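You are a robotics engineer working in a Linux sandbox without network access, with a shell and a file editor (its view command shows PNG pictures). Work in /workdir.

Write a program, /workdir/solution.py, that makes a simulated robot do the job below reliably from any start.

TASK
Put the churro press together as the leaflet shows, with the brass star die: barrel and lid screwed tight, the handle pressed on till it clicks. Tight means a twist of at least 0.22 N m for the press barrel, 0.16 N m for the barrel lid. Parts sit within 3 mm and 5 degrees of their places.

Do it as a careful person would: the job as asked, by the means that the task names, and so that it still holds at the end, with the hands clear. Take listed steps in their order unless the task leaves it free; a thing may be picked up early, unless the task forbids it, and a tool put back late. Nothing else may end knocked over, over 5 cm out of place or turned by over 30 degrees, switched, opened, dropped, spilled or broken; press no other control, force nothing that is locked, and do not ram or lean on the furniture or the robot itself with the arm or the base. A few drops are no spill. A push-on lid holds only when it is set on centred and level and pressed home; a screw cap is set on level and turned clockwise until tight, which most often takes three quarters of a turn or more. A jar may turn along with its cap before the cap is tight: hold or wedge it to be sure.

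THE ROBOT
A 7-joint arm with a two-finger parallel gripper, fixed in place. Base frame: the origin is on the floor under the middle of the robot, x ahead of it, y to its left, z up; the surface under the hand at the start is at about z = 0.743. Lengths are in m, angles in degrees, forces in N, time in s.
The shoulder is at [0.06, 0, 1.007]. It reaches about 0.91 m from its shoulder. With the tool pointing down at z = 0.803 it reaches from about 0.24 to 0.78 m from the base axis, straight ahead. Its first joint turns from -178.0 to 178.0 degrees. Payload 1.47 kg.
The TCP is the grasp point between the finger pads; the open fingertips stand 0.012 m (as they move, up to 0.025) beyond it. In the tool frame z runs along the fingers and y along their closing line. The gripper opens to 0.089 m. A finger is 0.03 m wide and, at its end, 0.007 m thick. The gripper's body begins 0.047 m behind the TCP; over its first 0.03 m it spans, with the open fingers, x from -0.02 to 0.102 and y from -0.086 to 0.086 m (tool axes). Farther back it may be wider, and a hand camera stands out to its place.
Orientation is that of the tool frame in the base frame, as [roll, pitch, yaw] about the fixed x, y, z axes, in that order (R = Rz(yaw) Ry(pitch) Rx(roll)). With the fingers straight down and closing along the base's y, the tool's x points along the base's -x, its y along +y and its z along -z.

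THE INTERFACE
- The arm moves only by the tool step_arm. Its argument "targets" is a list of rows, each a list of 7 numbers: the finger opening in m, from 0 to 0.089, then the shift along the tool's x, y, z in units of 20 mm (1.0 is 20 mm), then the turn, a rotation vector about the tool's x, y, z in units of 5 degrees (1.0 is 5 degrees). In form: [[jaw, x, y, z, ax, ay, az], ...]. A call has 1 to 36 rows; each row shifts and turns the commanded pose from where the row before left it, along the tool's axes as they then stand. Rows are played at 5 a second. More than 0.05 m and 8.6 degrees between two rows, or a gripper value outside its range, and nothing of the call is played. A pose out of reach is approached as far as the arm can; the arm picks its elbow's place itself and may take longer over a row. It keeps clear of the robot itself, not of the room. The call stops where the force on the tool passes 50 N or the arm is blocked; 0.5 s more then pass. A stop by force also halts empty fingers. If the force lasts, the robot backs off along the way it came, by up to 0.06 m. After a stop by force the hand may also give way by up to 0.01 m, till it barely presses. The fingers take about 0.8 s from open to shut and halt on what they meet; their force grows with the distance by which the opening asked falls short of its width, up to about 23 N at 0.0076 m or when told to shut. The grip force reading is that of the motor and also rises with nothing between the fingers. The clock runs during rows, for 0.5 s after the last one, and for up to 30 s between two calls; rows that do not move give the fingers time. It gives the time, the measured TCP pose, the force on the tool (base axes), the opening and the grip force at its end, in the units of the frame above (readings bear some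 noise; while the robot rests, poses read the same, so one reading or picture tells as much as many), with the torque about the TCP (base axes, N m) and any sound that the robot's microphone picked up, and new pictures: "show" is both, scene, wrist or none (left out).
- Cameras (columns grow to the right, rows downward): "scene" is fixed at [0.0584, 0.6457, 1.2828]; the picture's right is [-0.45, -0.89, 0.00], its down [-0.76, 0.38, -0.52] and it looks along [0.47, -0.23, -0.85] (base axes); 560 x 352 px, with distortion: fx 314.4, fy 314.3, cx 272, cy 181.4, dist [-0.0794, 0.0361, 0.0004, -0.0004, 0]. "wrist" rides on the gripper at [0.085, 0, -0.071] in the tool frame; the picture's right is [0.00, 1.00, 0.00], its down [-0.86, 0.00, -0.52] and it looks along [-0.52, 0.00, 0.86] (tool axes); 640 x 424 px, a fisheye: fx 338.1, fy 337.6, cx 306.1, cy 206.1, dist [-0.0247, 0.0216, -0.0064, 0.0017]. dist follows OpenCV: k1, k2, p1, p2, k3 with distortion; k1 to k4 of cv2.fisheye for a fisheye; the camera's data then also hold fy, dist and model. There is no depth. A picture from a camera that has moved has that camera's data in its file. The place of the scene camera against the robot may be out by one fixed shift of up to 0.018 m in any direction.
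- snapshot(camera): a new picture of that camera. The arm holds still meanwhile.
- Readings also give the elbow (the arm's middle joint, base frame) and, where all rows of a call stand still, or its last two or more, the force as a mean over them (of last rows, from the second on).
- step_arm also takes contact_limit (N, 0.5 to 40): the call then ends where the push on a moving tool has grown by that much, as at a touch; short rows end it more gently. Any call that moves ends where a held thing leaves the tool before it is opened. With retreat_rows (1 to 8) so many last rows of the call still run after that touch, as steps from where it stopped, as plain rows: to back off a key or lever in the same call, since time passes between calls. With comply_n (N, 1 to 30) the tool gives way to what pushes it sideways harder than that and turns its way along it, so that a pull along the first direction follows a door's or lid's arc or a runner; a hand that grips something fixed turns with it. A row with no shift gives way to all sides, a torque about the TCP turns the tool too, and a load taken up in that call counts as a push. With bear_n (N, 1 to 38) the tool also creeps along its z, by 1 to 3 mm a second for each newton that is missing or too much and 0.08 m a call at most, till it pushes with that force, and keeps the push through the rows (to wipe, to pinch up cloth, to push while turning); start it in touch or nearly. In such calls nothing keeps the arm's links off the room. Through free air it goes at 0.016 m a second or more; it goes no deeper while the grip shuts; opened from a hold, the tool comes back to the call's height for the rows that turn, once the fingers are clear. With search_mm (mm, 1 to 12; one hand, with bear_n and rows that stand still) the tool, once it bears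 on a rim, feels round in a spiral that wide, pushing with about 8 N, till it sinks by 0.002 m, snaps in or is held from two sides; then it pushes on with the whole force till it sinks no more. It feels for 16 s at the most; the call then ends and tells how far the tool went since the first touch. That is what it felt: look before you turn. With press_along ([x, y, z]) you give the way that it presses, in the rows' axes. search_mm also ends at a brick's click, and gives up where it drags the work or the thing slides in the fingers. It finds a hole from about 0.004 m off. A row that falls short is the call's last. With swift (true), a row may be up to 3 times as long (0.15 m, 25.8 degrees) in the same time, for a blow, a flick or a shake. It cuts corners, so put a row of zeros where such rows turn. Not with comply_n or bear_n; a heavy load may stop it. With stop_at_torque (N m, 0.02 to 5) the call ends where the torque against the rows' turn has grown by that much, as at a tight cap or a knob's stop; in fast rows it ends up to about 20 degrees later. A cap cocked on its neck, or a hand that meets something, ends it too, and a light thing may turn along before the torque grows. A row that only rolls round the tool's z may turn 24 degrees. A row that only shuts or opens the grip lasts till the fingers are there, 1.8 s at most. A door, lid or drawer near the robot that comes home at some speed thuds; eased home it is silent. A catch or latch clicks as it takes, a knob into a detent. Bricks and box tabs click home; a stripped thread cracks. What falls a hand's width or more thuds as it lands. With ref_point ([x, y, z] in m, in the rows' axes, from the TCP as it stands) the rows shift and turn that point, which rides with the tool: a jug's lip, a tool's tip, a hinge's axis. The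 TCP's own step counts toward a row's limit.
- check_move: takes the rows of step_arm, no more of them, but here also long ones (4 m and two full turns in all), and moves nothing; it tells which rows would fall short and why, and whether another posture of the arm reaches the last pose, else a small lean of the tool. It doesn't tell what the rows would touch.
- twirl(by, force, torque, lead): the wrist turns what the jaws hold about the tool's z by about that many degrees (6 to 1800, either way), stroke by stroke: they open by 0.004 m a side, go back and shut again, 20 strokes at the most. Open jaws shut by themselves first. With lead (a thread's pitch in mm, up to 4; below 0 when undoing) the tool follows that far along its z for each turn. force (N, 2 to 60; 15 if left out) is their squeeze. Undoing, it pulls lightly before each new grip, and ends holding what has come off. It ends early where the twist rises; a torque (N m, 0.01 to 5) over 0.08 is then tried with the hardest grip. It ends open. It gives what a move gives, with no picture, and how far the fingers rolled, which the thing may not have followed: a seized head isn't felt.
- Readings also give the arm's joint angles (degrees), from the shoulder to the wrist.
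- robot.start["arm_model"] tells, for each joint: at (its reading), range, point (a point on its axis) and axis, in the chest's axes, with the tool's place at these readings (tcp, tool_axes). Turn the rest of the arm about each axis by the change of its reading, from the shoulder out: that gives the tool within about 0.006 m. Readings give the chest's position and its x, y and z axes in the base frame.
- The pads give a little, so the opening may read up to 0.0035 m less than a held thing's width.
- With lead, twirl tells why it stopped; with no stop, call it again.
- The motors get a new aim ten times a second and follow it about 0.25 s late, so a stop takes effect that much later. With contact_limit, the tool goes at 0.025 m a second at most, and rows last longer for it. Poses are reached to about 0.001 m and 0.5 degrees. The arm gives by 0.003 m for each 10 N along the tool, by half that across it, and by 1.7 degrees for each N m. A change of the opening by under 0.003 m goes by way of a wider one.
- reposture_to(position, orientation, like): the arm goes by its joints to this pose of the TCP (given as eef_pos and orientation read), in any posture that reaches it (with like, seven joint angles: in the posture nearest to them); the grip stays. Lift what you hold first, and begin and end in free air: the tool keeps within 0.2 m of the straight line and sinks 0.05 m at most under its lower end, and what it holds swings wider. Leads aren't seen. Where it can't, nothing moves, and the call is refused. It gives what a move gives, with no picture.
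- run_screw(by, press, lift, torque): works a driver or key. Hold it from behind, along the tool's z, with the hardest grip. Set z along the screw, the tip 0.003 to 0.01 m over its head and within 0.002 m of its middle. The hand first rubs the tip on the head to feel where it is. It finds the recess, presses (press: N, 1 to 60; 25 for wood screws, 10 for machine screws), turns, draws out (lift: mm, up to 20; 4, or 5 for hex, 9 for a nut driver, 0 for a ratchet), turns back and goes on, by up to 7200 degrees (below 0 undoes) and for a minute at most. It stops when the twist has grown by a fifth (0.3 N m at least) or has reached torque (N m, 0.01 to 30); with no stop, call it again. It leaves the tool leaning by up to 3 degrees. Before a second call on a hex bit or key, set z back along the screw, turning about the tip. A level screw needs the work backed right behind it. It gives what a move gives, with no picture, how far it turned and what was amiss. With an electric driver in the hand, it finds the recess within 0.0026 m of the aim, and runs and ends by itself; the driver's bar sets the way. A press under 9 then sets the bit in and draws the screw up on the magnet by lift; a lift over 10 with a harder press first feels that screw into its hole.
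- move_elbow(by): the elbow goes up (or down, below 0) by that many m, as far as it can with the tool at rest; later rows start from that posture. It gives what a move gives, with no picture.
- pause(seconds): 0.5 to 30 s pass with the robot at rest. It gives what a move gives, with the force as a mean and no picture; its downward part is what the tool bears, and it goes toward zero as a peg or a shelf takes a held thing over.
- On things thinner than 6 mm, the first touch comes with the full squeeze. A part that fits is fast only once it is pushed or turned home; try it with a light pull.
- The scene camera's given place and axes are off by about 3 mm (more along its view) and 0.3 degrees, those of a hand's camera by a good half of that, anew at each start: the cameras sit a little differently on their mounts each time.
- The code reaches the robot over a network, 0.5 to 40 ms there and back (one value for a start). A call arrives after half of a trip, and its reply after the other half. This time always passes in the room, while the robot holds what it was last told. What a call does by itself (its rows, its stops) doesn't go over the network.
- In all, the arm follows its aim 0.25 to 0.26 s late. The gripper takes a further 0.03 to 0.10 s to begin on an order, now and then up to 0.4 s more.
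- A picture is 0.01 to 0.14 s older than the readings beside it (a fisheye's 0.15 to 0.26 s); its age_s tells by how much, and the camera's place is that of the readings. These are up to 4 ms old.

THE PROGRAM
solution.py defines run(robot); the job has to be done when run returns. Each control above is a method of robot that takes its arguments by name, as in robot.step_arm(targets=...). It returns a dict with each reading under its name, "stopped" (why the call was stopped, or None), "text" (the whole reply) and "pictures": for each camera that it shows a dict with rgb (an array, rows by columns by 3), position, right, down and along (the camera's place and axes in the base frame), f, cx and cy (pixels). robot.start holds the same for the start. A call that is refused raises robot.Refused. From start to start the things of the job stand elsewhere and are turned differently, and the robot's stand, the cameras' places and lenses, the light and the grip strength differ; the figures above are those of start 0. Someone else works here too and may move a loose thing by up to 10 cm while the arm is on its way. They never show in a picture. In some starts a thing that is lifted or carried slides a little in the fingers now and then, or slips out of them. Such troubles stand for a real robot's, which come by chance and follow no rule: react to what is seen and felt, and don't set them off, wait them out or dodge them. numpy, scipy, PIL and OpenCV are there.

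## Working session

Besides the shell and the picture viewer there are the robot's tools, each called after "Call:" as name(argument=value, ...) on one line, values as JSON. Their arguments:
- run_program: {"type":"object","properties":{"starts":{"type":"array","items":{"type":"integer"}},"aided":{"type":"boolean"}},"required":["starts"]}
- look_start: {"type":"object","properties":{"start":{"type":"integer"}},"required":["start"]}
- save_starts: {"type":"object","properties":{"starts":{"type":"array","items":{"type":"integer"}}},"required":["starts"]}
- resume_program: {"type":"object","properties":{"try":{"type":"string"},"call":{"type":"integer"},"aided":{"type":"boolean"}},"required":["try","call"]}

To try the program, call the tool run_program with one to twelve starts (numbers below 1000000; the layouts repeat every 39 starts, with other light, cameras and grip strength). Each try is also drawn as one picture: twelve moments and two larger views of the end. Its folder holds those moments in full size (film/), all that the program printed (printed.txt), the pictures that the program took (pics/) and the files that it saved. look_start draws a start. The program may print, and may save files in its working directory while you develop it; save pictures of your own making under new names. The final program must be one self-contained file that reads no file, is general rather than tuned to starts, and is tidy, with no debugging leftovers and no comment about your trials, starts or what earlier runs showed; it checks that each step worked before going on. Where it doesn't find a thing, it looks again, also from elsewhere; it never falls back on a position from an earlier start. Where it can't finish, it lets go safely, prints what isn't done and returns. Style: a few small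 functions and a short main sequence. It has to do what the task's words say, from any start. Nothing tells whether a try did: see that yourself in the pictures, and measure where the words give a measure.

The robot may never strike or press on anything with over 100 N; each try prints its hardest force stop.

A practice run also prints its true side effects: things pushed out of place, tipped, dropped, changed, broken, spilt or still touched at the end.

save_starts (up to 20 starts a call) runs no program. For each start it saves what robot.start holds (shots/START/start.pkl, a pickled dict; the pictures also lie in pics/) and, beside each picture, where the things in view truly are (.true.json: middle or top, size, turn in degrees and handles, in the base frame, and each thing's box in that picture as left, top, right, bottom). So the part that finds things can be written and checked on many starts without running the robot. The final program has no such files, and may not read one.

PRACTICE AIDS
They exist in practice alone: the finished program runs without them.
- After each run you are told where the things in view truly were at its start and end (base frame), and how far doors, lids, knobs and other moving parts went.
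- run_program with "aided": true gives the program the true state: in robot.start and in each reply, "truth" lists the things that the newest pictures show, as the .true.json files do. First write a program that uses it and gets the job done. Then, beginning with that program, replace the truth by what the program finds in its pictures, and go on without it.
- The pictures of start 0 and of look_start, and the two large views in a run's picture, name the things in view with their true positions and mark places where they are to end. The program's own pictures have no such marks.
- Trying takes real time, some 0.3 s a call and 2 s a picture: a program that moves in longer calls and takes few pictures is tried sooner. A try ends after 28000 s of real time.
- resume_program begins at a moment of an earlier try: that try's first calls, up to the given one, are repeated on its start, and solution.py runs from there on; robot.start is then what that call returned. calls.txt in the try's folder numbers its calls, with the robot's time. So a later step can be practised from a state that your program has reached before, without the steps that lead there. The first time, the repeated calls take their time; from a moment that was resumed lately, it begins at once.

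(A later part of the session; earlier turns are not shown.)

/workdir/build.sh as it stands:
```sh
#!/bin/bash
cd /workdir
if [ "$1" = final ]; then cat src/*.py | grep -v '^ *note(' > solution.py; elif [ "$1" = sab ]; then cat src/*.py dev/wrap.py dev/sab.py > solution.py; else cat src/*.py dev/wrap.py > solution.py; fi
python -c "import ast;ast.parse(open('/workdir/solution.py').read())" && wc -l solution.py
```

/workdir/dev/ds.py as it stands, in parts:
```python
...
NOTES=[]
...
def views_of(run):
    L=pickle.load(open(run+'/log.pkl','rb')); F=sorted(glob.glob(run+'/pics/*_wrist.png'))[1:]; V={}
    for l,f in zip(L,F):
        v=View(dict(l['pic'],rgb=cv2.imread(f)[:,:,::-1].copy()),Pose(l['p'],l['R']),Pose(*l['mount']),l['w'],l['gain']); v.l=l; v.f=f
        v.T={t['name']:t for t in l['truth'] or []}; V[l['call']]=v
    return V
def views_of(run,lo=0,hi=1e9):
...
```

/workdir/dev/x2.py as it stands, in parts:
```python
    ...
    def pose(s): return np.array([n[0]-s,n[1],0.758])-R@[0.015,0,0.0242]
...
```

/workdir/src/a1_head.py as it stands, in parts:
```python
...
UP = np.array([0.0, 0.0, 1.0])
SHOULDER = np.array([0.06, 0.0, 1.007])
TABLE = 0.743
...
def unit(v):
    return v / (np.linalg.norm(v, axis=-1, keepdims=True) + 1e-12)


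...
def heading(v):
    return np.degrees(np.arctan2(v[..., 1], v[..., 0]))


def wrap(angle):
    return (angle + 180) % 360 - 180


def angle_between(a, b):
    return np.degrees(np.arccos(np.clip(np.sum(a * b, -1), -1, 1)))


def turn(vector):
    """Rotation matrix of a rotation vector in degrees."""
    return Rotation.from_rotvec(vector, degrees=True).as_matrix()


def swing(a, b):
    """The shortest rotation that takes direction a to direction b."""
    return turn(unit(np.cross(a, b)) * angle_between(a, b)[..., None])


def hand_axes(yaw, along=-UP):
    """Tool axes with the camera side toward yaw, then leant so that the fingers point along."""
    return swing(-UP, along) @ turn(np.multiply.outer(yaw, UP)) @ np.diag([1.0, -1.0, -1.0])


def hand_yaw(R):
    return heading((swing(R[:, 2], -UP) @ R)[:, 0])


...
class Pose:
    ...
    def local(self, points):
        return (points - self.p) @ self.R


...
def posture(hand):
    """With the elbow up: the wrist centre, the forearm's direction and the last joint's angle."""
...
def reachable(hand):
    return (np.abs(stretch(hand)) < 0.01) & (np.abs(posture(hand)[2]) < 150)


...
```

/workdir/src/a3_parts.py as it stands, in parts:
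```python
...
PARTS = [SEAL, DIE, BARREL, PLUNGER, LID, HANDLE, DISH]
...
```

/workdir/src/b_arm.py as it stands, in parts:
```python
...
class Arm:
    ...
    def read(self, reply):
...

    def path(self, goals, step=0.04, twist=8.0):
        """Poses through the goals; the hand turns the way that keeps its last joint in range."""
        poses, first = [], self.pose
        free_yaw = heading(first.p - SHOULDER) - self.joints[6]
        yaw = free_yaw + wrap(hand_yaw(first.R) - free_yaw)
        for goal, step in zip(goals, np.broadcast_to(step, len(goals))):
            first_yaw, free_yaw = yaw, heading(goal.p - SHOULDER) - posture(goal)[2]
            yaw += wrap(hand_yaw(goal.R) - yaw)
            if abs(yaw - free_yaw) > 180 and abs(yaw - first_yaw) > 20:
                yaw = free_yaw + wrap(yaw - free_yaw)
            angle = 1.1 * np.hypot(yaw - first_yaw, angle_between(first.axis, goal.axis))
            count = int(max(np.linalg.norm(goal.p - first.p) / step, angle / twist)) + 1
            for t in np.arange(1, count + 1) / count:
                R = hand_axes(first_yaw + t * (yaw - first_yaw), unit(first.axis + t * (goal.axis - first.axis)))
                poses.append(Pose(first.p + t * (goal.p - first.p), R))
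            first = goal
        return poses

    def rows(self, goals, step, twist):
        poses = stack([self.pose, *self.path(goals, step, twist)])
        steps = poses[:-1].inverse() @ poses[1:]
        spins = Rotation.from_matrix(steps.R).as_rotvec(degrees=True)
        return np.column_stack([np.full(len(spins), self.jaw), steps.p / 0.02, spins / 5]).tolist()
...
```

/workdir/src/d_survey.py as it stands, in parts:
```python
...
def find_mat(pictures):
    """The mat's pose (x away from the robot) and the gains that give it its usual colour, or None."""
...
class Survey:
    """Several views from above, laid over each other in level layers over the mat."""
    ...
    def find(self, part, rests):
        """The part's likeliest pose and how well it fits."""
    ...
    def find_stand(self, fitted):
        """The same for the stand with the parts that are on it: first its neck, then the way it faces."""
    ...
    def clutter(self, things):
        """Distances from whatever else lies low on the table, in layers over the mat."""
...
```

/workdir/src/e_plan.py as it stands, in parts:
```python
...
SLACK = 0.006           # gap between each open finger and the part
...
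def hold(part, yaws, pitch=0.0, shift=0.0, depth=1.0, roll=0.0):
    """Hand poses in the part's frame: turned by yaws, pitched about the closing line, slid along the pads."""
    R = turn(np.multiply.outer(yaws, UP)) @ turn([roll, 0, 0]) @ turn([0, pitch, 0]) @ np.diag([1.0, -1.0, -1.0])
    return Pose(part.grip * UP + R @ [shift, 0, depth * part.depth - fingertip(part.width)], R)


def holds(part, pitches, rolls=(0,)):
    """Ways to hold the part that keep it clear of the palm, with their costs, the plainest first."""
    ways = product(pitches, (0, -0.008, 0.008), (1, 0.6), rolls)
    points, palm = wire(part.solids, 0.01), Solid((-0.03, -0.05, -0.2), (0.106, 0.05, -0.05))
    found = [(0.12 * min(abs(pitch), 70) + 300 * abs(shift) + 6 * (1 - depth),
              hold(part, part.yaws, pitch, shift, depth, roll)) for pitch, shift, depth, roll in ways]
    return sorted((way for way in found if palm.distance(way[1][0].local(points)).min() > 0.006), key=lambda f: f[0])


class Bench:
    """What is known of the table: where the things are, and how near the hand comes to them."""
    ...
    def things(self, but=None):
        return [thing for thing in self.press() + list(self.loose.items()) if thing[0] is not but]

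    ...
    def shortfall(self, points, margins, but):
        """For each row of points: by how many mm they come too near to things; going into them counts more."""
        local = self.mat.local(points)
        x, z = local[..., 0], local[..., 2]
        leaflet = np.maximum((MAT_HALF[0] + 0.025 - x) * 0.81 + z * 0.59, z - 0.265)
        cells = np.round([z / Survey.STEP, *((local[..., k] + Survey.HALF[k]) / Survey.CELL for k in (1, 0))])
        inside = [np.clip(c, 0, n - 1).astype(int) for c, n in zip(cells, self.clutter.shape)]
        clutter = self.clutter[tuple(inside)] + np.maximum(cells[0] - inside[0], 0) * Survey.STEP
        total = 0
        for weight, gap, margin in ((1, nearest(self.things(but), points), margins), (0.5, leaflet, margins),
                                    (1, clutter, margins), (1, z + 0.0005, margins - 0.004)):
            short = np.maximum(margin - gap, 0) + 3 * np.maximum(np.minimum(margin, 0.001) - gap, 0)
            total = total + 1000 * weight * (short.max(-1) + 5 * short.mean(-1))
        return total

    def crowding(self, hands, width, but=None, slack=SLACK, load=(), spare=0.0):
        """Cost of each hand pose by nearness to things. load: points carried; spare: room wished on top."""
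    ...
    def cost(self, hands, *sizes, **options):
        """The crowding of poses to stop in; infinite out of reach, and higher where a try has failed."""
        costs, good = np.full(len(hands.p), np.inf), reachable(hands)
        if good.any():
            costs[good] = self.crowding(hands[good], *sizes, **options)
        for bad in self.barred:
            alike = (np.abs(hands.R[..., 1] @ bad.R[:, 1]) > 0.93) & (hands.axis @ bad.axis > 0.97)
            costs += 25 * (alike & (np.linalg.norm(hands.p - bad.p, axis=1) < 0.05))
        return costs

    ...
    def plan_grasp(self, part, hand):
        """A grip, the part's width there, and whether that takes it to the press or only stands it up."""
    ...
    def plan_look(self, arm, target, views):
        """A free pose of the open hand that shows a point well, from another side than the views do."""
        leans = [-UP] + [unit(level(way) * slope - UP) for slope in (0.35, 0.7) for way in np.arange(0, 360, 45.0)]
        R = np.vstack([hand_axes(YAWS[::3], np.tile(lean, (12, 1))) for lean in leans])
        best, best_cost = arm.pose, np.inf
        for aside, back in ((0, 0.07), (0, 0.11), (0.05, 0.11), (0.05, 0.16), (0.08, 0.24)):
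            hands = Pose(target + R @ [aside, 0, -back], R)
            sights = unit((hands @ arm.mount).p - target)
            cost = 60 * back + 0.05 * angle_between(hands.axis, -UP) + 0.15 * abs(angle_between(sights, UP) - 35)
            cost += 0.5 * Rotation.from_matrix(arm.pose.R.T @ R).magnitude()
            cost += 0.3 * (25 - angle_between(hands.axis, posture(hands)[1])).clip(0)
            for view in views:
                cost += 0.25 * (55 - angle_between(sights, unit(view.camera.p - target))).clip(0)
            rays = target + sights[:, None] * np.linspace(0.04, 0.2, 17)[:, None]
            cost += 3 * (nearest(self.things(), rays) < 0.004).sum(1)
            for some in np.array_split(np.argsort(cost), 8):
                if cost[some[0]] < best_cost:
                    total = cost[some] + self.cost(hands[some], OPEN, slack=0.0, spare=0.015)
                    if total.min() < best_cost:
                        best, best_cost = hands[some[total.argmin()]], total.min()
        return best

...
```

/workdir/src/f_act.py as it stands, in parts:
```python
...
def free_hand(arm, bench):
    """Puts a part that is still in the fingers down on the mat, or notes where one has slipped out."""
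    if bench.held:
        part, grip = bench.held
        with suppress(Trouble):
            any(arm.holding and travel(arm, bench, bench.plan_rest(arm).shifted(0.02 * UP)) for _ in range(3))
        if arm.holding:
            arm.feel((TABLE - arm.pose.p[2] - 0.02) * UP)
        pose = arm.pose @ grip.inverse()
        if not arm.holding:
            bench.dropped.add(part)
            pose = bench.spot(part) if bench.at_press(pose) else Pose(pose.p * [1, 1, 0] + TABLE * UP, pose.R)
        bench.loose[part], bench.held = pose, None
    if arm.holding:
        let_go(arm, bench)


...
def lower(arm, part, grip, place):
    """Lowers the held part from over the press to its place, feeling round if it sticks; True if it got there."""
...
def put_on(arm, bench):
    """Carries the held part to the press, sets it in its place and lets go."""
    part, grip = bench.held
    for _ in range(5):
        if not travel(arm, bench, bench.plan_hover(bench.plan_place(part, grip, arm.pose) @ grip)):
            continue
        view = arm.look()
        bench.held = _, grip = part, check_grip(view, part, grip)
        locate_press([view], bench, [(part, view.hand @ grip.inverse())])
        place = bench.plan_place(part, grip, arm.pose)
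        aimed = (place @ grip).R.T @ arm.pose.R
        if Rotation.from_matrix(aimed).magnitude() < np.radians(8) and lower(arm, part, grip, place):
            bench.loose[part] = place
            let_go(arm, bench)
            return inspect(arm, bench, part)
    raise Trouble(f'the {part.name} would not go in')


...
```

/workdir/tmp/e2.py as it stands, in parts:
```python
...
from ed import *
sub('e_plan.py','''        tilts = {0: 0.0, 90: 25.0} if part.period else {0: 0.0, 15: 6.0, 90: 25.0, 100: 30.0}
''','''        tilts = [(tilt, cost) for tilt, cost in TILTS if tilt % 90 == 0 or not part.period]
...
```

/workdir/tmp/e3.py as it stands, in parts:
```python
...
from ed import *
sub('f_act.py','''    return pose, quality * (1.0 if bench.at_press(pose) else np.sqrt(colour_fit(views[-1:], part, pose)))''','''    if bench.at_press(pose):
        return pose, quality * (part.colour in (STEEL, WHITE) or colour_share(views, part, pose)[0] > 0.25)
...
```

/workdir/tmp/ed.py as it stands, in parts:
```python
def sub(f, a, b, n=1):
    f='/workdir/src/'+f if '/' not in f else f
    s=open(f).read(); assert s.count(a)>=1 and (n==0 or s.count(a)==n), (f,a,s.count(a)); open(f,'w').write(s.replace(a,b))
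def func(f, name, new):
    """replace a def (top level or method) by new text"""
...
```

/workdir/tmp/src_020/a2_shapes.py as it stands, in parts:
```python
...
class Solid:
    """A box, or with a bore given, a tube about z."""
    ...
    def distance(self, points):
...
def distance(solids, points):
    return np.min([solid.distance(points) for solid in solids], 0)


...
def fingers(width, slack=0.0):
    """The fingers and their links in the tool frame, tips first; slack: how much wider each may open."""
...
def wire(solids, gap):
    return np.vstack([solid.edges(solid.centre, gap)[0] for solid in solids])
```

```bash
cd /workdir && cat dev/wrap.py dev/sab.py dev/ds.py tmp/ed.py tmp/sum.sh tmp/br.sh tmp/v3.py; ls runs; ls shots | head -50
```

```text
# ================= dev wrapper
import pickle, time, traceback
TN={'seal':'barrel seal','star die':'star die','barrel':'press barrel','plunger':'press plunger','lid':'barrel lid','handle':'wooden handle','drip dish':'drip dish','stand':'churro press stand'}
DEV=dict(T={},arm=None,log=[],calls=0,t=0,f=None,last='')
def fmt(a, part):
    if isinstance(a, Part): return a.name
    if isinstance(a, Pose):
        t=DEV['T'].get(TN.get(part.name) if part else 'churro press stand'); s='[%.4f %.4f %.4f t%.1f y%.1f]'%(*a.p,angle_between(a.axis,UP),heading(a.R[:,0]))
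        if t and part: s+=' err(%.1f %.1f %.1f) T t%s y%s'%(*(a.p+a.axis*t['size'][2]/2-t['centre'])*1e3,t['tilt'],t['yaw'])
        elif t: s+=' err(%.1f %.1f) y%s'%(*(a.p-0.025*level(t['yaw']+90.)-t['centre'])[:2]*1e3,t['yaw'])
        return s
    if isinstance(a,(float,np.floating)): return '%.4g'%a
    if isinstance(a,np.ndarray): return '('+' '.join('%.1f'%v for v in (a*1e3 if abs(a).max()<0.05 else a))+')'
    return str(a).replace('stopped in row','row').replace('the force on the tool changed by as much as was asked','contact').split('; the commanded')[0][:110]
def note(*a):
    part=next((x for x in a if isinstance(x,Part)),None)
    if a[0]=='twist' and DEV['last']=='twist': DEV['f'].write(' %s@%s'%a[1:]+('/%s'%DEV['yaws'].split(',')[-1] if DEV.get('yaws') else ''))
    else: DEV['f'].write('\n%d %.0fs '%(DEV['calls'],DEV['t'])+' '.join(fmt(x,part) for x in a))
    DEV['last']=a[0]; DEV['f'].flush()
class Spy:
    def __init__(s,r): s.r=r; s.start=r.start; s.Refused=r.Refused
    def __getattr__(s,n):
        def call(**k):
            r=getattr(s.r,n)(**k); DEV['calls']+=1; DEV['t']=r.get('time',DEV['t'])
            if n=='snapshot':
                for t in r.get('truth',[]):
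                    o=DEV['T'].get(t['name'])
                    if o and 'divider' not in t['name'] and np.linalg.norm(np.subtract(t['centre'],o['centre']))>0.004 and not (DEV['arm'].jaw==0 and DEV['arm'].width>0.004): note('truth',t['name'],o['centre'],'->',t['centre'],'tilt',t['tilt'])
                    DEV['T'][t['name']]=t
                a=DEV['arm']; p={k:v for k,v in r['pictures'][k['camera']].items() if k!='rgb'}
                DEV['log'].append(dict(call=DEV['calls'],pic=p,p=a.pose.p,R=a.pose.R,w=a.width,truth=r.get('truth'),mount=(a.mount.p,a.mount.R),gain=a.gain))
            elif n=='check_move':
                if r['stopped']: DEV['f'].write('\n  check: '+str(r['stopped'])[:300])
            else:
                if n=='reposture_to': note('reposture',DEV['q'],r['joint angles'])
                if abs(r['joint angles'][2])>80 and abs(DEV.get('q',[0]*7)[2])<=80: note('ELBOW',r['joint angles'])
                if r.get('heard'): note('heard',r['heard'])
                if r['stopped'] and (not set(k)&{'contact_limit','bear_n','torque'} or 'left the tool' in r['stopped'] or k.get('contact_limit')==12): note('STOP',r['stopped'],np.array(r['eef_pos']).round(3).tolist())
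                DEV['q']=r['joint angles']; DEV['yaws']=','.join('%d'%t['yaw'] for t in r.get('truth',[]) if t['name'] in('press barrel','barrel lid','churro press stand') and t['centre'][2]>0.77)
            return r
        return call
_init=Arm.__init__; _move=Arm.move; _run=run
def init(s,r): DEV['arm']=s; _init(s,r)
def move(s,*g,**k):
    ok=_move(s,*g,**k)
    e=np.linalg.norm(s.pose.p-g[-1].p); a=Rotation.from_matrix(s.pose.R.T@g[-1].R).magnitude()*57.3
    if ok and (e>0.007 or a>2): note('SHORT',e,a,DEV['q'],'model roll',float(posture(g[-1])[2]),'stretch',float(stretch(g[-1])))
    return ok
Arm.__init__=init; Arm.move=move
def run(robot):
    DEV['f']=open('notes.txt','w')
    try: _run(Spy(robot))
    except Exception: note('CRASH'); DEV['f'].write(traceback.format_exc()); print(traceback.format_exc()[-400:])
    note('end','cpu',time.process_time()); pickle.dump(DEV['log'],open('log.pkl','wb'))

# ================= dev sabotage: lay parts down before the job
import os
SAB={30:[('star die',[90,180]),('plunger',[90])], 69:[('lid',[90,180]),('barrel',[90])], 108:[('drip dish',[90,180]),('handle',[90,180])],
     13:[('barrel',[90]),('plunger',[90]),('lid',[90])], 4:[('star die',[90,180]),('drip dish',[90])], 43:[('handle',[90]),('lid',[90,180])]}
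_draw=draw_nearer
def draw_nearer(arm,bench):
    todo=SAB.pop(int(os.getcwd().split('start')[-1]),[]) if 'start' in os.getcwd() else []
    keep=list(TILTS); placings=Bench.placings
    for name,tilts in todo:
        part=[p for p in PARTS if p.name==name][0]
        for t in tilts:
            note('SABOTAGE',name,t)
            TILTS[:]=[(t,0.0)]+([(165,5.0),(150,10.0)] if t==180 else [])
            Bench.placings=lambda s,p,g,w:(None,np.array([1e3]))
            try:
                try: fetch(arm,bench,part)
                except Trouble as e: note('TROUBLE sab',e)
                free_hand(arm,bench); bench.dropped.add(part); take_stock(arm,bench,0)
            finally: TILTS[:]=keep; Bench.placings=placings
    if todo: note('SABOTAGE done')
    _draw(arm,bench)
import sys,glob,pickle,os,numpy as np,cv2
sys.path.insert(0,'/workdir/tmp')
from montage import montage
exec(''.join(open(f).read() for f in sorted(glob.glob('/workdir/src/*.py'))))
np.set_printoptions(precision=4,suppress=True,linewidth=200)
RUNS=sorted(glob.glob('/workdir/runs/01[45]_*'))
def load(run):
    D=pickle.load(open(run+'/log.pkl','rb')); mount=Pose(*D['mount']); V={}; T={}
    gain=find_mat([l['pic'] for l in D['log'][:5]])[1]
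    for l in D['log']:
        v=View(l['pic'],Pose(l['p'],l['R']),mount,l['w'],gain); v.l=l; V.setdefault(l['tag'],[]).append(v)
        T.update({t['name']:t for t in l['truth']})
    return V,T,mount,Pose(*D['mat'])
def true_stand(T):
    s=T['churro press stand']; p=np.array([*s['centre'][:2],TABLE])+0.025*level(s['yaw']+90.0)
    return Pose(p,turn(s['yaw']*UP))
def overlay(v,solids,pose,zoom=4,half=None,gap=0.004):
    P,_=outline(solids,pose.local(v.camera.p),gap); u=v.pixels(pose.carry(P))
    c=(u.min(0)+u.max(0))/2; h=half or int((u.max(0)-u.min(0)).max()/2+10)
    z=zoom if half else 440/(2*h)
    M=np.array([[z,0,(h-c[0])*z],[0,z,(h-c[1])*z]]); n=int(round(2*h*z))
    im=cv2.warpAffine(v.picture['rgb'][:,:,::-1].copy(),M,(n,n),flags=cv2.INTER_CUBIC)
    fr=sample(v.free,u[None])[0]>0.9
    for q,f in zip(u@M[:,:2].T+M[:,2],fr): cv2.circle(im,(int(q[0]*16),int(q[1]*16)),20,(255,255,0) if f else (255,0,255),-1,cv2.LINE_AA,4)
    return im
def use_given(V,m):
    for vs in V.values():
        for v in vs: v.hand=camera_pose(v.picture)@m.inverse()
def edge_report(items,span=0.004,minn=60):
    """items: (view, solids, pose). Hough over the two offsets of each edge."""
    acc={}; d=np.arange(-span,span+1e-9,0.0002); D1,D2=np.meshgrid(d,d,indexing='ij')
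    for v,solids,pose in items:
        eye=pose.local(v.camera.p)
        for si,s in enumerate(solids):
            P,Tn=s.edges(eye,0.003)
            rays=P[:,None]+unit(eye-P)[:,None]*np.geomspace(0.0004,0.13,40)[:,None]
            ok=distance(solids,rays).min(1)>-0.0001; P,Tn=P[ok],Tn[ok]
            if not len(P): continue
            W=pose.carry(P); u=v.pixels(W); n=unit(v.pixels(W+1e-5*Tn@pose.R.T)-u)[:,::-1]*[1,-1]
            G=np.stack([((v.pixels(W+e)-u)*n).sum(-1) for e in 1e-5*np.eye(3)],-1)/1e-5@pose.R
            st=np.arange(-16,16.01,0.25); S=v.edge_strength(u[:,None]+st[:,None]*n[:,None],n[:,None])
            pk=np.zeros_like(S); c=(S[:,1:-1]>S[:,:-2])&(S[:,1:-1]>=S[:,2:]); pk[:,1:-1]=c*S[:,1:-1]**2/(S[:,1:-1]**2+25)
            pk=ndimage.gaussian_filter1d(pk,2.0,axis=1)*5.0
            fr=sample(v.free,u[None])[0]>.9
            for p,t,g,row in zip(P[fr],Tn[fr],G[fr],pk[fr]):
                q=p-s.centre
                if s.bore is not None:
                    e1=unit(q*[1,1,0])
                    if abs(t[2])>.9: key=(si,'side',round(np.hypot(*q[:2]),4),0); e2=0*UP
                    else: key=(si,'ring',round(np.hypot(*q[:2]),4),round(p[2],4)); e2=UP
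                else:
                    k=int(np.argmax(abs(t)))
                    if k==2: continue
                    j=1-k; e1=np.eye(3)[j]*np.sign(q[j]); e2=UP; key=(si,'xy'[j],round(abs(p[j]) if abs(s.centre[j])<1e-6 else p[j],4),round(p[2],4))
                a=acc.setdefault(key,[0,0]); a[0]=a[0]+np.interp(D1*(g@e1)+D2*(g@e2),st,row); a[1]+=1
    for key,(A,n) in sorted(acc.items()):
        if n<minn: continue
        A=A/n; Z=A-2e3*D2**2; i,j=np.unravel_index(Z.argmax(),A.shape); c=len(d)//2; i0=A[:,c].argmax()
        print('  ',*key,'n',n,'now %.2f'%A[c,c],'| out %+.1f up %+.1f -> %.2f'%(d[i]*1e3,d[j]*1e3,A[i,j]),'| out only %+.1f -> %.2f'%(d[i0]*1e3,A[i0,c]))
def load_cal(run):
    V,T,m,mat=load(run); f='/workdir/tmp/cal_'+os.path.basename(run)+'.pkl'
    if not os.path.exists(f):
        s,q=fit_pose(V['cal']+V['survey'],STAND.solids,true_stand(T),(.002,.002,.0002,0,0,1),(),(.002,.002,.002,.15,.15,.15),tries=16)
        pickle.dump((m.p,m.R,s.p,s.R),open(f,'wb'))
    m.p,m.R,sp,sR=pickle.load(open(f,'rb'))
    return V,T,m,mat,Pose(sp,sR)

TN={'seal':'barrel seal','star die':'star die','barrel':'press barrel','plunger':'press plunger','lid':'barrel lid','handle':'wooden handle','drip dish':'drip dish','stand':'churro press stand'}
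NOTES=[]
def note(*a): NOTES.append(a)
def views_of(run):
    L=pickle.load(open(run+'/log.pkl','rb')); F=sorted(glob.glob(run+'/pics/*_wrist.png'))[1:]; V={}
    for l,f in zip(L,F):
        v=View(dict(l['pic'],rgb=cv2.imread(f)[:,:,::-1].copy()),Pose(l['p'],l['R']),Pose(*l['mount']),l['w'],l['gain']); v.l=l; v.f=f
        v.T={t['name']:t for t in l['truth'] or []}; V[l['call']]=v
    return V
def views_of(run,lo=0,hi=1e9):
    run=run if '/' in run else '/workdir/runs/'+run
    L=pickle.load(open(run+'/log.pkl','rb')); F=sorted(glob.glob(run+'/pics/*_wrist.png'),key=lambda f:int(os.path.basename(f).split('_')[0]))[1:]; V={}; mount=None; T={}
    for l,f in zip(L,F):
        T=dict(T,**{t['name']:t for t in l['truth'] or []})
        if lo<=l['call']<=hi:
            v=View(dict(l['pic'],rgb=cv2.imread(f)[:,:,::-1].copy()),Pose(l['p'],l['R']),Pose(*l['mount']),l['w'],l['gain']); v.l=l; v.f=f
            v.T=T; V[l['call']]=v
    return V
def crop(v,c,half=0.065,n=260):
    c=np.array(c); u=v.pixels(c[None])[0]; h=half/np.linalg.norm(v.camera.p-c)*338; z=n/2/h
    M=np.array([[z,0,(h-u[0])*z],[0,z,(h-u[1])*z]])
    return cv2.warpAffine(v.picture['rgb'][:,:,::-1].copy(),M,(n,n),flags=cv2.INTER_CUBIC)
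def sub(f, a, b, n=1):
    f='/workdir/src/'+f if '/' not in f else f
    s=open(f).read(); assert s.count(a)>=1 and (n==0 or s.count(a)==n), (f,a,s.count(a)); open(f,'w').write(s.replace(a,b))
def func(f, name, new):
    """replace a def (top level or method) by new text"""
    import re
    f='/workdir/src/'+f; L=open(f).read().split('\n')
    i=[k for k,l in enumerate(L) if re.match(r'\s*def %s\('%name,l)]; assert len(i)==1,(name,i); i=i[0]
    ind=len(L[i])-len(L[i].lstrip()); j=i+1
    while j<len(L) and (not L[j].strip() or len(L[j])-len(L[j].lstrip())>ind): j+=1
    while not L[j-1].strip(): j-=1
    if not new:
        while j<len(L) and not L[j].strip(): j+=1
    open(f,'w').write('\n'.join(L[:i]+(new.strip('\n').split('\n') if new else [])+L[j:]))
#!/bin/bash
# brief of a batch
for d in /workdir/runs/$1_*; do echo "== $(basename $d) $(tail -1 $d/notes.txt | cut -c1-40)"; grep -E "${2:-TROUBLE|STOP|SHORT|barred|route|ELBOW|CRASH|Error|check:|searched|reposture|heard [^s]}" $d/notes.txt | cut -c1-${3:-170} | head -${4:-14}; done
#!/bin/bash
# br.sh RUN [from] [lines] [extra-exclude]: the notes without routine lines; repeats folded
awk -v from="${2:-0}" '($1+0>=from || $1=="check:") && NF' /workdir/runs/$1/notes.txt | grep -v -E "^[0-9]+ [0-9]+s (stand|press|reached|twist|inspect|held|lowered|calibrated|shift None|${4:-zzz})" | grep -v -E "found .*err\(-?[0-2]\.[0-9] -?[0-2]\.[0-9] -?[0-2]\.[0-9]\) T t[0-9] " | sed -E 's/^([0-9]+) [0-9]+s/\1/' | cut -c1-165 | awk '{k=$0; sub(/^[0-9]+ /,"",k)} k!=p{print} {p=k}' | head -${3:-40}
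exec(open('dev/ds.py').read())
import time
V=views_of('runs/020_start13'); sv=[V[c] for c in (4,7,10,13,16)]
mat=find_mat([v.picture for v in sv])[0]; S=Survey(sv,mat); b=Bench(mat); b.stand=S.find_stand([])[0]
for p in PARTS:
    t=time.time(); a=S.find(p,p.rests); t1=time.time()
    print(p.name,round(a[1],2),'%.1fs'%(t1-t),[round(S.find(p,[w,w.shifted(0.01*UP)])[1],2) for w in p.falls],'%.1fs'%(time.time()-t1)); b.loose[p]=a[0]
b.clutter=S.clutter(b.things())
hand=V[21].hand
for p in PARTS:
    up=b.loose[p]
    for w in p.falls:
        b.loose[p]=Pose(up.p*[1,1,0]+TABLE*UP+w.p,turn(40*UP)@w.R); t=time.time(); NOTES.clear()
        try: r=b.plan_grasp(p,hand)
        except Trouble as e: r=[None,None,e]
        print(p.name,round(float(angle_between(w.axis,UP))),[(n[0],)+n[2:] for n in NOTES],r[1:],'%.1fs'%(time.time()-t))
    b.loose[p]=up
# missing parts at the press
st=true_stand(V[119].T); b.stand=st
for calls,n in (((114,119),1),((179,184),2),((354,359),3),((486,491),4),((589,594),5),((646,651),6),((54,59),0)):
    b.fitted=PARTS[:n]; b.loose={}; p=PARTS[n]; vs=[V[c] for c in calls]; locate_press(vs,b)
    r=locate(vs,b,p,b.seat(p)); b.loose[p]=r[0]; print('missing',p.name,round(r[1],2),b.offset(p),b.seated(p),b.landed(p))
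002_start1
004_start0
005_start0
006_start30
007_start30
008_start30
009_start30
010_start30
011_start30
012_start0
012_start30
013_start19
013_start30
014_start0
014_start13
014_start2
014_start4
014_start6
014_start7
015_start42
015_start48
015_start49
015_start50
015_start56
015_start59
015_start64
015_start68
015_start71
015_start73
015_start75
015_start77
016_start73
017_start0
017_start30
018_start0
018_start30
018_start6
018_start73
019_start0
019_start4
019_start6
019_start73
020_start0
020_start13
020_start42
020_start6
020_start73
020_start75
021_start75
022_start30
023_start108
023_start13
023_start30
023_start4
023_start43
023_start69
0
1
10
11
12
13
14
15
16
17
18
19
2
20
21
22
23
24
25
26
27
28
29
3
30
31
32
33
34
35
36
37
38
4
5
6
7
8
9
```

```bash
cd /workdir && cp -r src tmp/src_023 && cat > tmp/e1.py <<'EOF'
exec(open('/workdir/tmp/ed.py').read())
func('b_arm.py','path','''
    def path(self, goals, step=0.04, twist=8.0):
        """Poses through the goals; the hand turns the way that keeps its last joint in range."""
        def between(count):
            t = np.arange(count + 1) / count
            along = unit(first.axis + np.outer(t, goal.axis - first.axis))
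            return Pose(first.p + np.outer(t, goal.p - first.p), hand_axes(first_yaw + t * (yaw - first_yaw), along))

        poses, first = [], self.pose
        free_yaw = heading(first.p - SHOULDER) - self.joints[6]
        yaw = free_yaw + wrap(hand_yaw(first.R) - free_yaw)
        for goal, step in zip(goals, np.broadcast_to(step, len(goals))):
            first_yaw, free_yaw = yaw, heading(goal.p - SHOULDER) - posture(goal)[2]
            yaw += wrap(hand_yaw(goal.R) - yaw)
            if abs(yaw - free_yaw) > 180 and abs(yaw - first_yaw) > 20:
                yaw = free_yaw + wrap(yaw - free_yaw)
            rough = between(10).R
            angle = 10.5 * turn_between(rough[:-1], rough[1:]).max()
            poses += list(between(int(max(np.linalg.norm(goal.p - first.p) / step, angle / twist)) + 1)[1:])
            first = goal
        return poses
''')
sub('a1_head.py','''def swing(a, b):''','''def turn_between(a, b):
    """The angle between two sets of axes."""
    return np.degrees(np.arccos(np.clip((np.sum(a * b, (-2, -1)) - 1) / 2, -1, 1)))


def swing(a, b):''')
sub('e_plan.py',"cost += 0.5 * Rotation.from_matrix(arm.pose.R.T @ R).magnitude()\n            cost += 0.3 * (25 - angle_between(hands.axis, posture(hands)[1])).clip(0)\n","cost += 0.01 * turn_between(arm.pose.R, R)\n")
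sub('f_act.py','''        aimed = (place @ grip).R.T @ arm.pose.R
        if Rotation.from_matrix(aimed).magnitude() < np.radians(8) and lower(arm, part, grip, place):''','''        if turn_between((place @ grip).R, arm.pose.R) < 8 and lower(arm, part, grip, place):''')
func('e_plan.py','holds','''
def holds(part, pitches, rolls=(0,)):
    """Ways to hold the part that keep the rest of it clear of the hand, with their costs, the plainest first."""
    ways = product(pitches, (0, -0.008, 0.008), (1, 0.6), rolls)
    points = wire(part.solids, 0.004)
    hand = fingers(part.width + 0.002, SLACK)[:6] + [Solid((-0.036, -0.056, -0.2), (0.112, 0.056, -0.044))]
    found = [(0.12 * min(abs(pitch), 70) + 300 * abs(shift) + 6 * (1 - depth),
              hold(part, part.yaws, pitch, shift, depth, roll)) for pitch, shift, depth, roll in ways]
    return sorted((way for way in found if distance(hand, way[1][0].local(points)).min() > 0), key=lambda f: f[0])
''')
sub('e_plan.py','''            short = np.maximum(margin - gap, 0) + 3 * np.maximum(np.minimum(margin, 0.001) - gap, 0)
''','''            short = (margin - gap).clip(0) + 3 * (np.minimum(margin, 0.001) - gap).clip(0) + 15 * (-0.0015 - gap).clip(0)
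''')
sub('e_plan.py','''        """The crowding of poses to stop in; infinite out of reach, and higher where a try has failed."""
        costs, good = np.full(len(hands.p), np.inf), reachable(hands)
        if good.any():
            costs[good] = self.crowding(hands[good], *sizes, **options)
''','''        """The crowding of poses to stop in; infinite out of reach, higher with a straight wrist or after a failure."""
        good = reachable(hands)
        costs = np.where(good, 0.35 * (25 - angle_between(hands.axis, posture(hands)[1])).clip(0), np.inf)
        if good.any():
            costs[good] += self.crowding(hands[good], *sizes, **options)
''')
sub('f_act.py','''        with suppress(Trouble):
            any(arm.holding''','''        with suppress(Trouble, arm.robot.Refused):
            any(arm.holding''')
EOF
python tmp/e1.py && cat > tmp/v4.py <<'EOF'
exec(open('dev/ds.py').read())
import time
for p in PARTS:
    print(p.name,len(holds(p,np.arange(-67.5,68,7.5))),'of',19*6, end=' | ')
    w,h=p.regrip or (p.width,p.grip)
    H=holds(replace(p,width=w,grip=h,depth=min(p.depth,.007)),np.arange(-180,180,7.5),(0,90) if p.period else (0,))
    print(len(H),sorted({round(float(angle_between(g[0].axis,-UP))) for c,g in H}))
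V=views_of('020_start13',0,30); sv=[V[c] for c in (4,7,10,13,16)]
mat=find_mat([v.picture for v in sv])[0]; S=Survey(sv,mat); b=Bench(mat); b.stand=S.find_stand([])[0]
for p in PARTS: b.loose[p]=S.find(p,p.rests)[0]
b.clutter=S.clutter(b.things())
hand=V[21].hand
for p in PARTS:
    up=b.loose[p]
    for w in (None,)+p.falls:
        b.loose[p]=Pose(up.p*[1,1,0]+TABLE*UP+w.p,turn(40*UP)@w.R) if w else up; t=time.time(); NOTES.clear()
        try: r=b.plan_grasp(p,hand)
        except Trouble as e: r=[None,None,e]
        print(p.name,w and round(float(angle_between(w.axis,UP))),[(n[0],)+n[2:] for n in NOTES],r[1:],'%.1fs'%(time.time()-t))
    b.loose[p]=up
EOF
python tmp/v4.py
```

```text
seal 114 of 114 | 288 [0, 8, 15, 23, 30, 38, 45, 53, 60, 68, 75, 82, 90, 98, 105, 112, 120, 128, 135, 142, 150, 158, 165, 172, 180]
star die 114 of 114 | 84 [82, 90, 98, 105, 112, 120, 128, 135, 142, 150, 158, 165, 172, 180]
barrel 114 of 114 | 198 [0, 8, 15, 23, 30, 38, 45, 53, 60, 68, 75, 82, 90, 98, 105, 112, 120, 128, 135]
plunger 114 of 114 | 167 [30, 38, 45, 53, 60, 68, 75, 82, 90, 98, 105, 112, 120, 128, 135, 142]
lid 114 of 114 | 288 [0, 8, 15, 23, 30, 38, 45, 53, 60, 68, 75, 82, 90, 98, 105, 112, 120, 128, 135, 142, 150, 158, 165, 172, 180]
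handle 114 of 114 | 576 [0, 8, 15, 23, 30, 38, 45, 53, 60, 68, 75, 82, 90, 98, 105, 112, 120, 128, 135, 142, 150, 158, 165, 172, 180]
drip dish 114 of 114 | 288 [0, 8, 15, 23, 30, 38, 45, 53, 60, 68, 75, 82, 90, 98, 105, 112, 120, 128, 135, 142, 150, 158, 165, 172, 180]
seal None [('plan', np.float64(1.3), 8)] (0.059, True) 0.5s
star die None [('plan', np.float64(4.8), 30)] (0.046, True) 0.3s
star die 180 [('plan', inf, None), ('rescue', np.float64(38.8), 128)] (0.025, False) 2.6s
barrel None [('plan', np.float64(1.2), 8)] (0.056, True) 0.3s
barrel 90 [('plan', inf, None), ('rescue', np.float64(34.5), 105)] (0.056, False) 5.7s
plunger None [('plan', np.float64(2.3), 15)] (0.01, True) 0.4s
plunger 99 [('plan', np.float64(246.5), 68), ('rescue', np.float64(47.6), 82)] (0.01, False) 15.5s
lid None [('plan', np.float64(2.3), 15)] (0.058, True) 0.4s
lid 180 [('plan', inf, None), ('rescue', np.float64(38.8), 128)] (0.058, False) 7.7s
lid 90 [('plan', np.float64(30.4), 68), ('rescue', np.float64(22.2), 82)] (0.058, True) 18.7s
handle None [('plan', np.float64(9.7), 45)] (0.022, True) 3.2s
handle 180 [('plan', inf, None), ('rescue', np.float64(38.7), 128)] (0.022, False) 5.7s
handle 90 [('plan', inf, None), ('rescue', np.float64(44.6), 90)] (0.022, False) 3.1s
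handle 90 [('plan', inf, None), ('rescue', np.float64(32.9), 90)] (0.022, False) 18.8s
drip dish None [('plan', np.float64(0.1), 0)] (0.058, True) 0.3s
drip dish 180 [('plan', inf, None), ('rescue', np.float64(41.0), 158)] (0.058, False) 9.1s
drip dish 90 [('plan', np.float64(10.7), 60)] (0.058, True) 1.8s
```

```bash
cd /workdir && ./build.sh
```

```text
1531 solution.py
```

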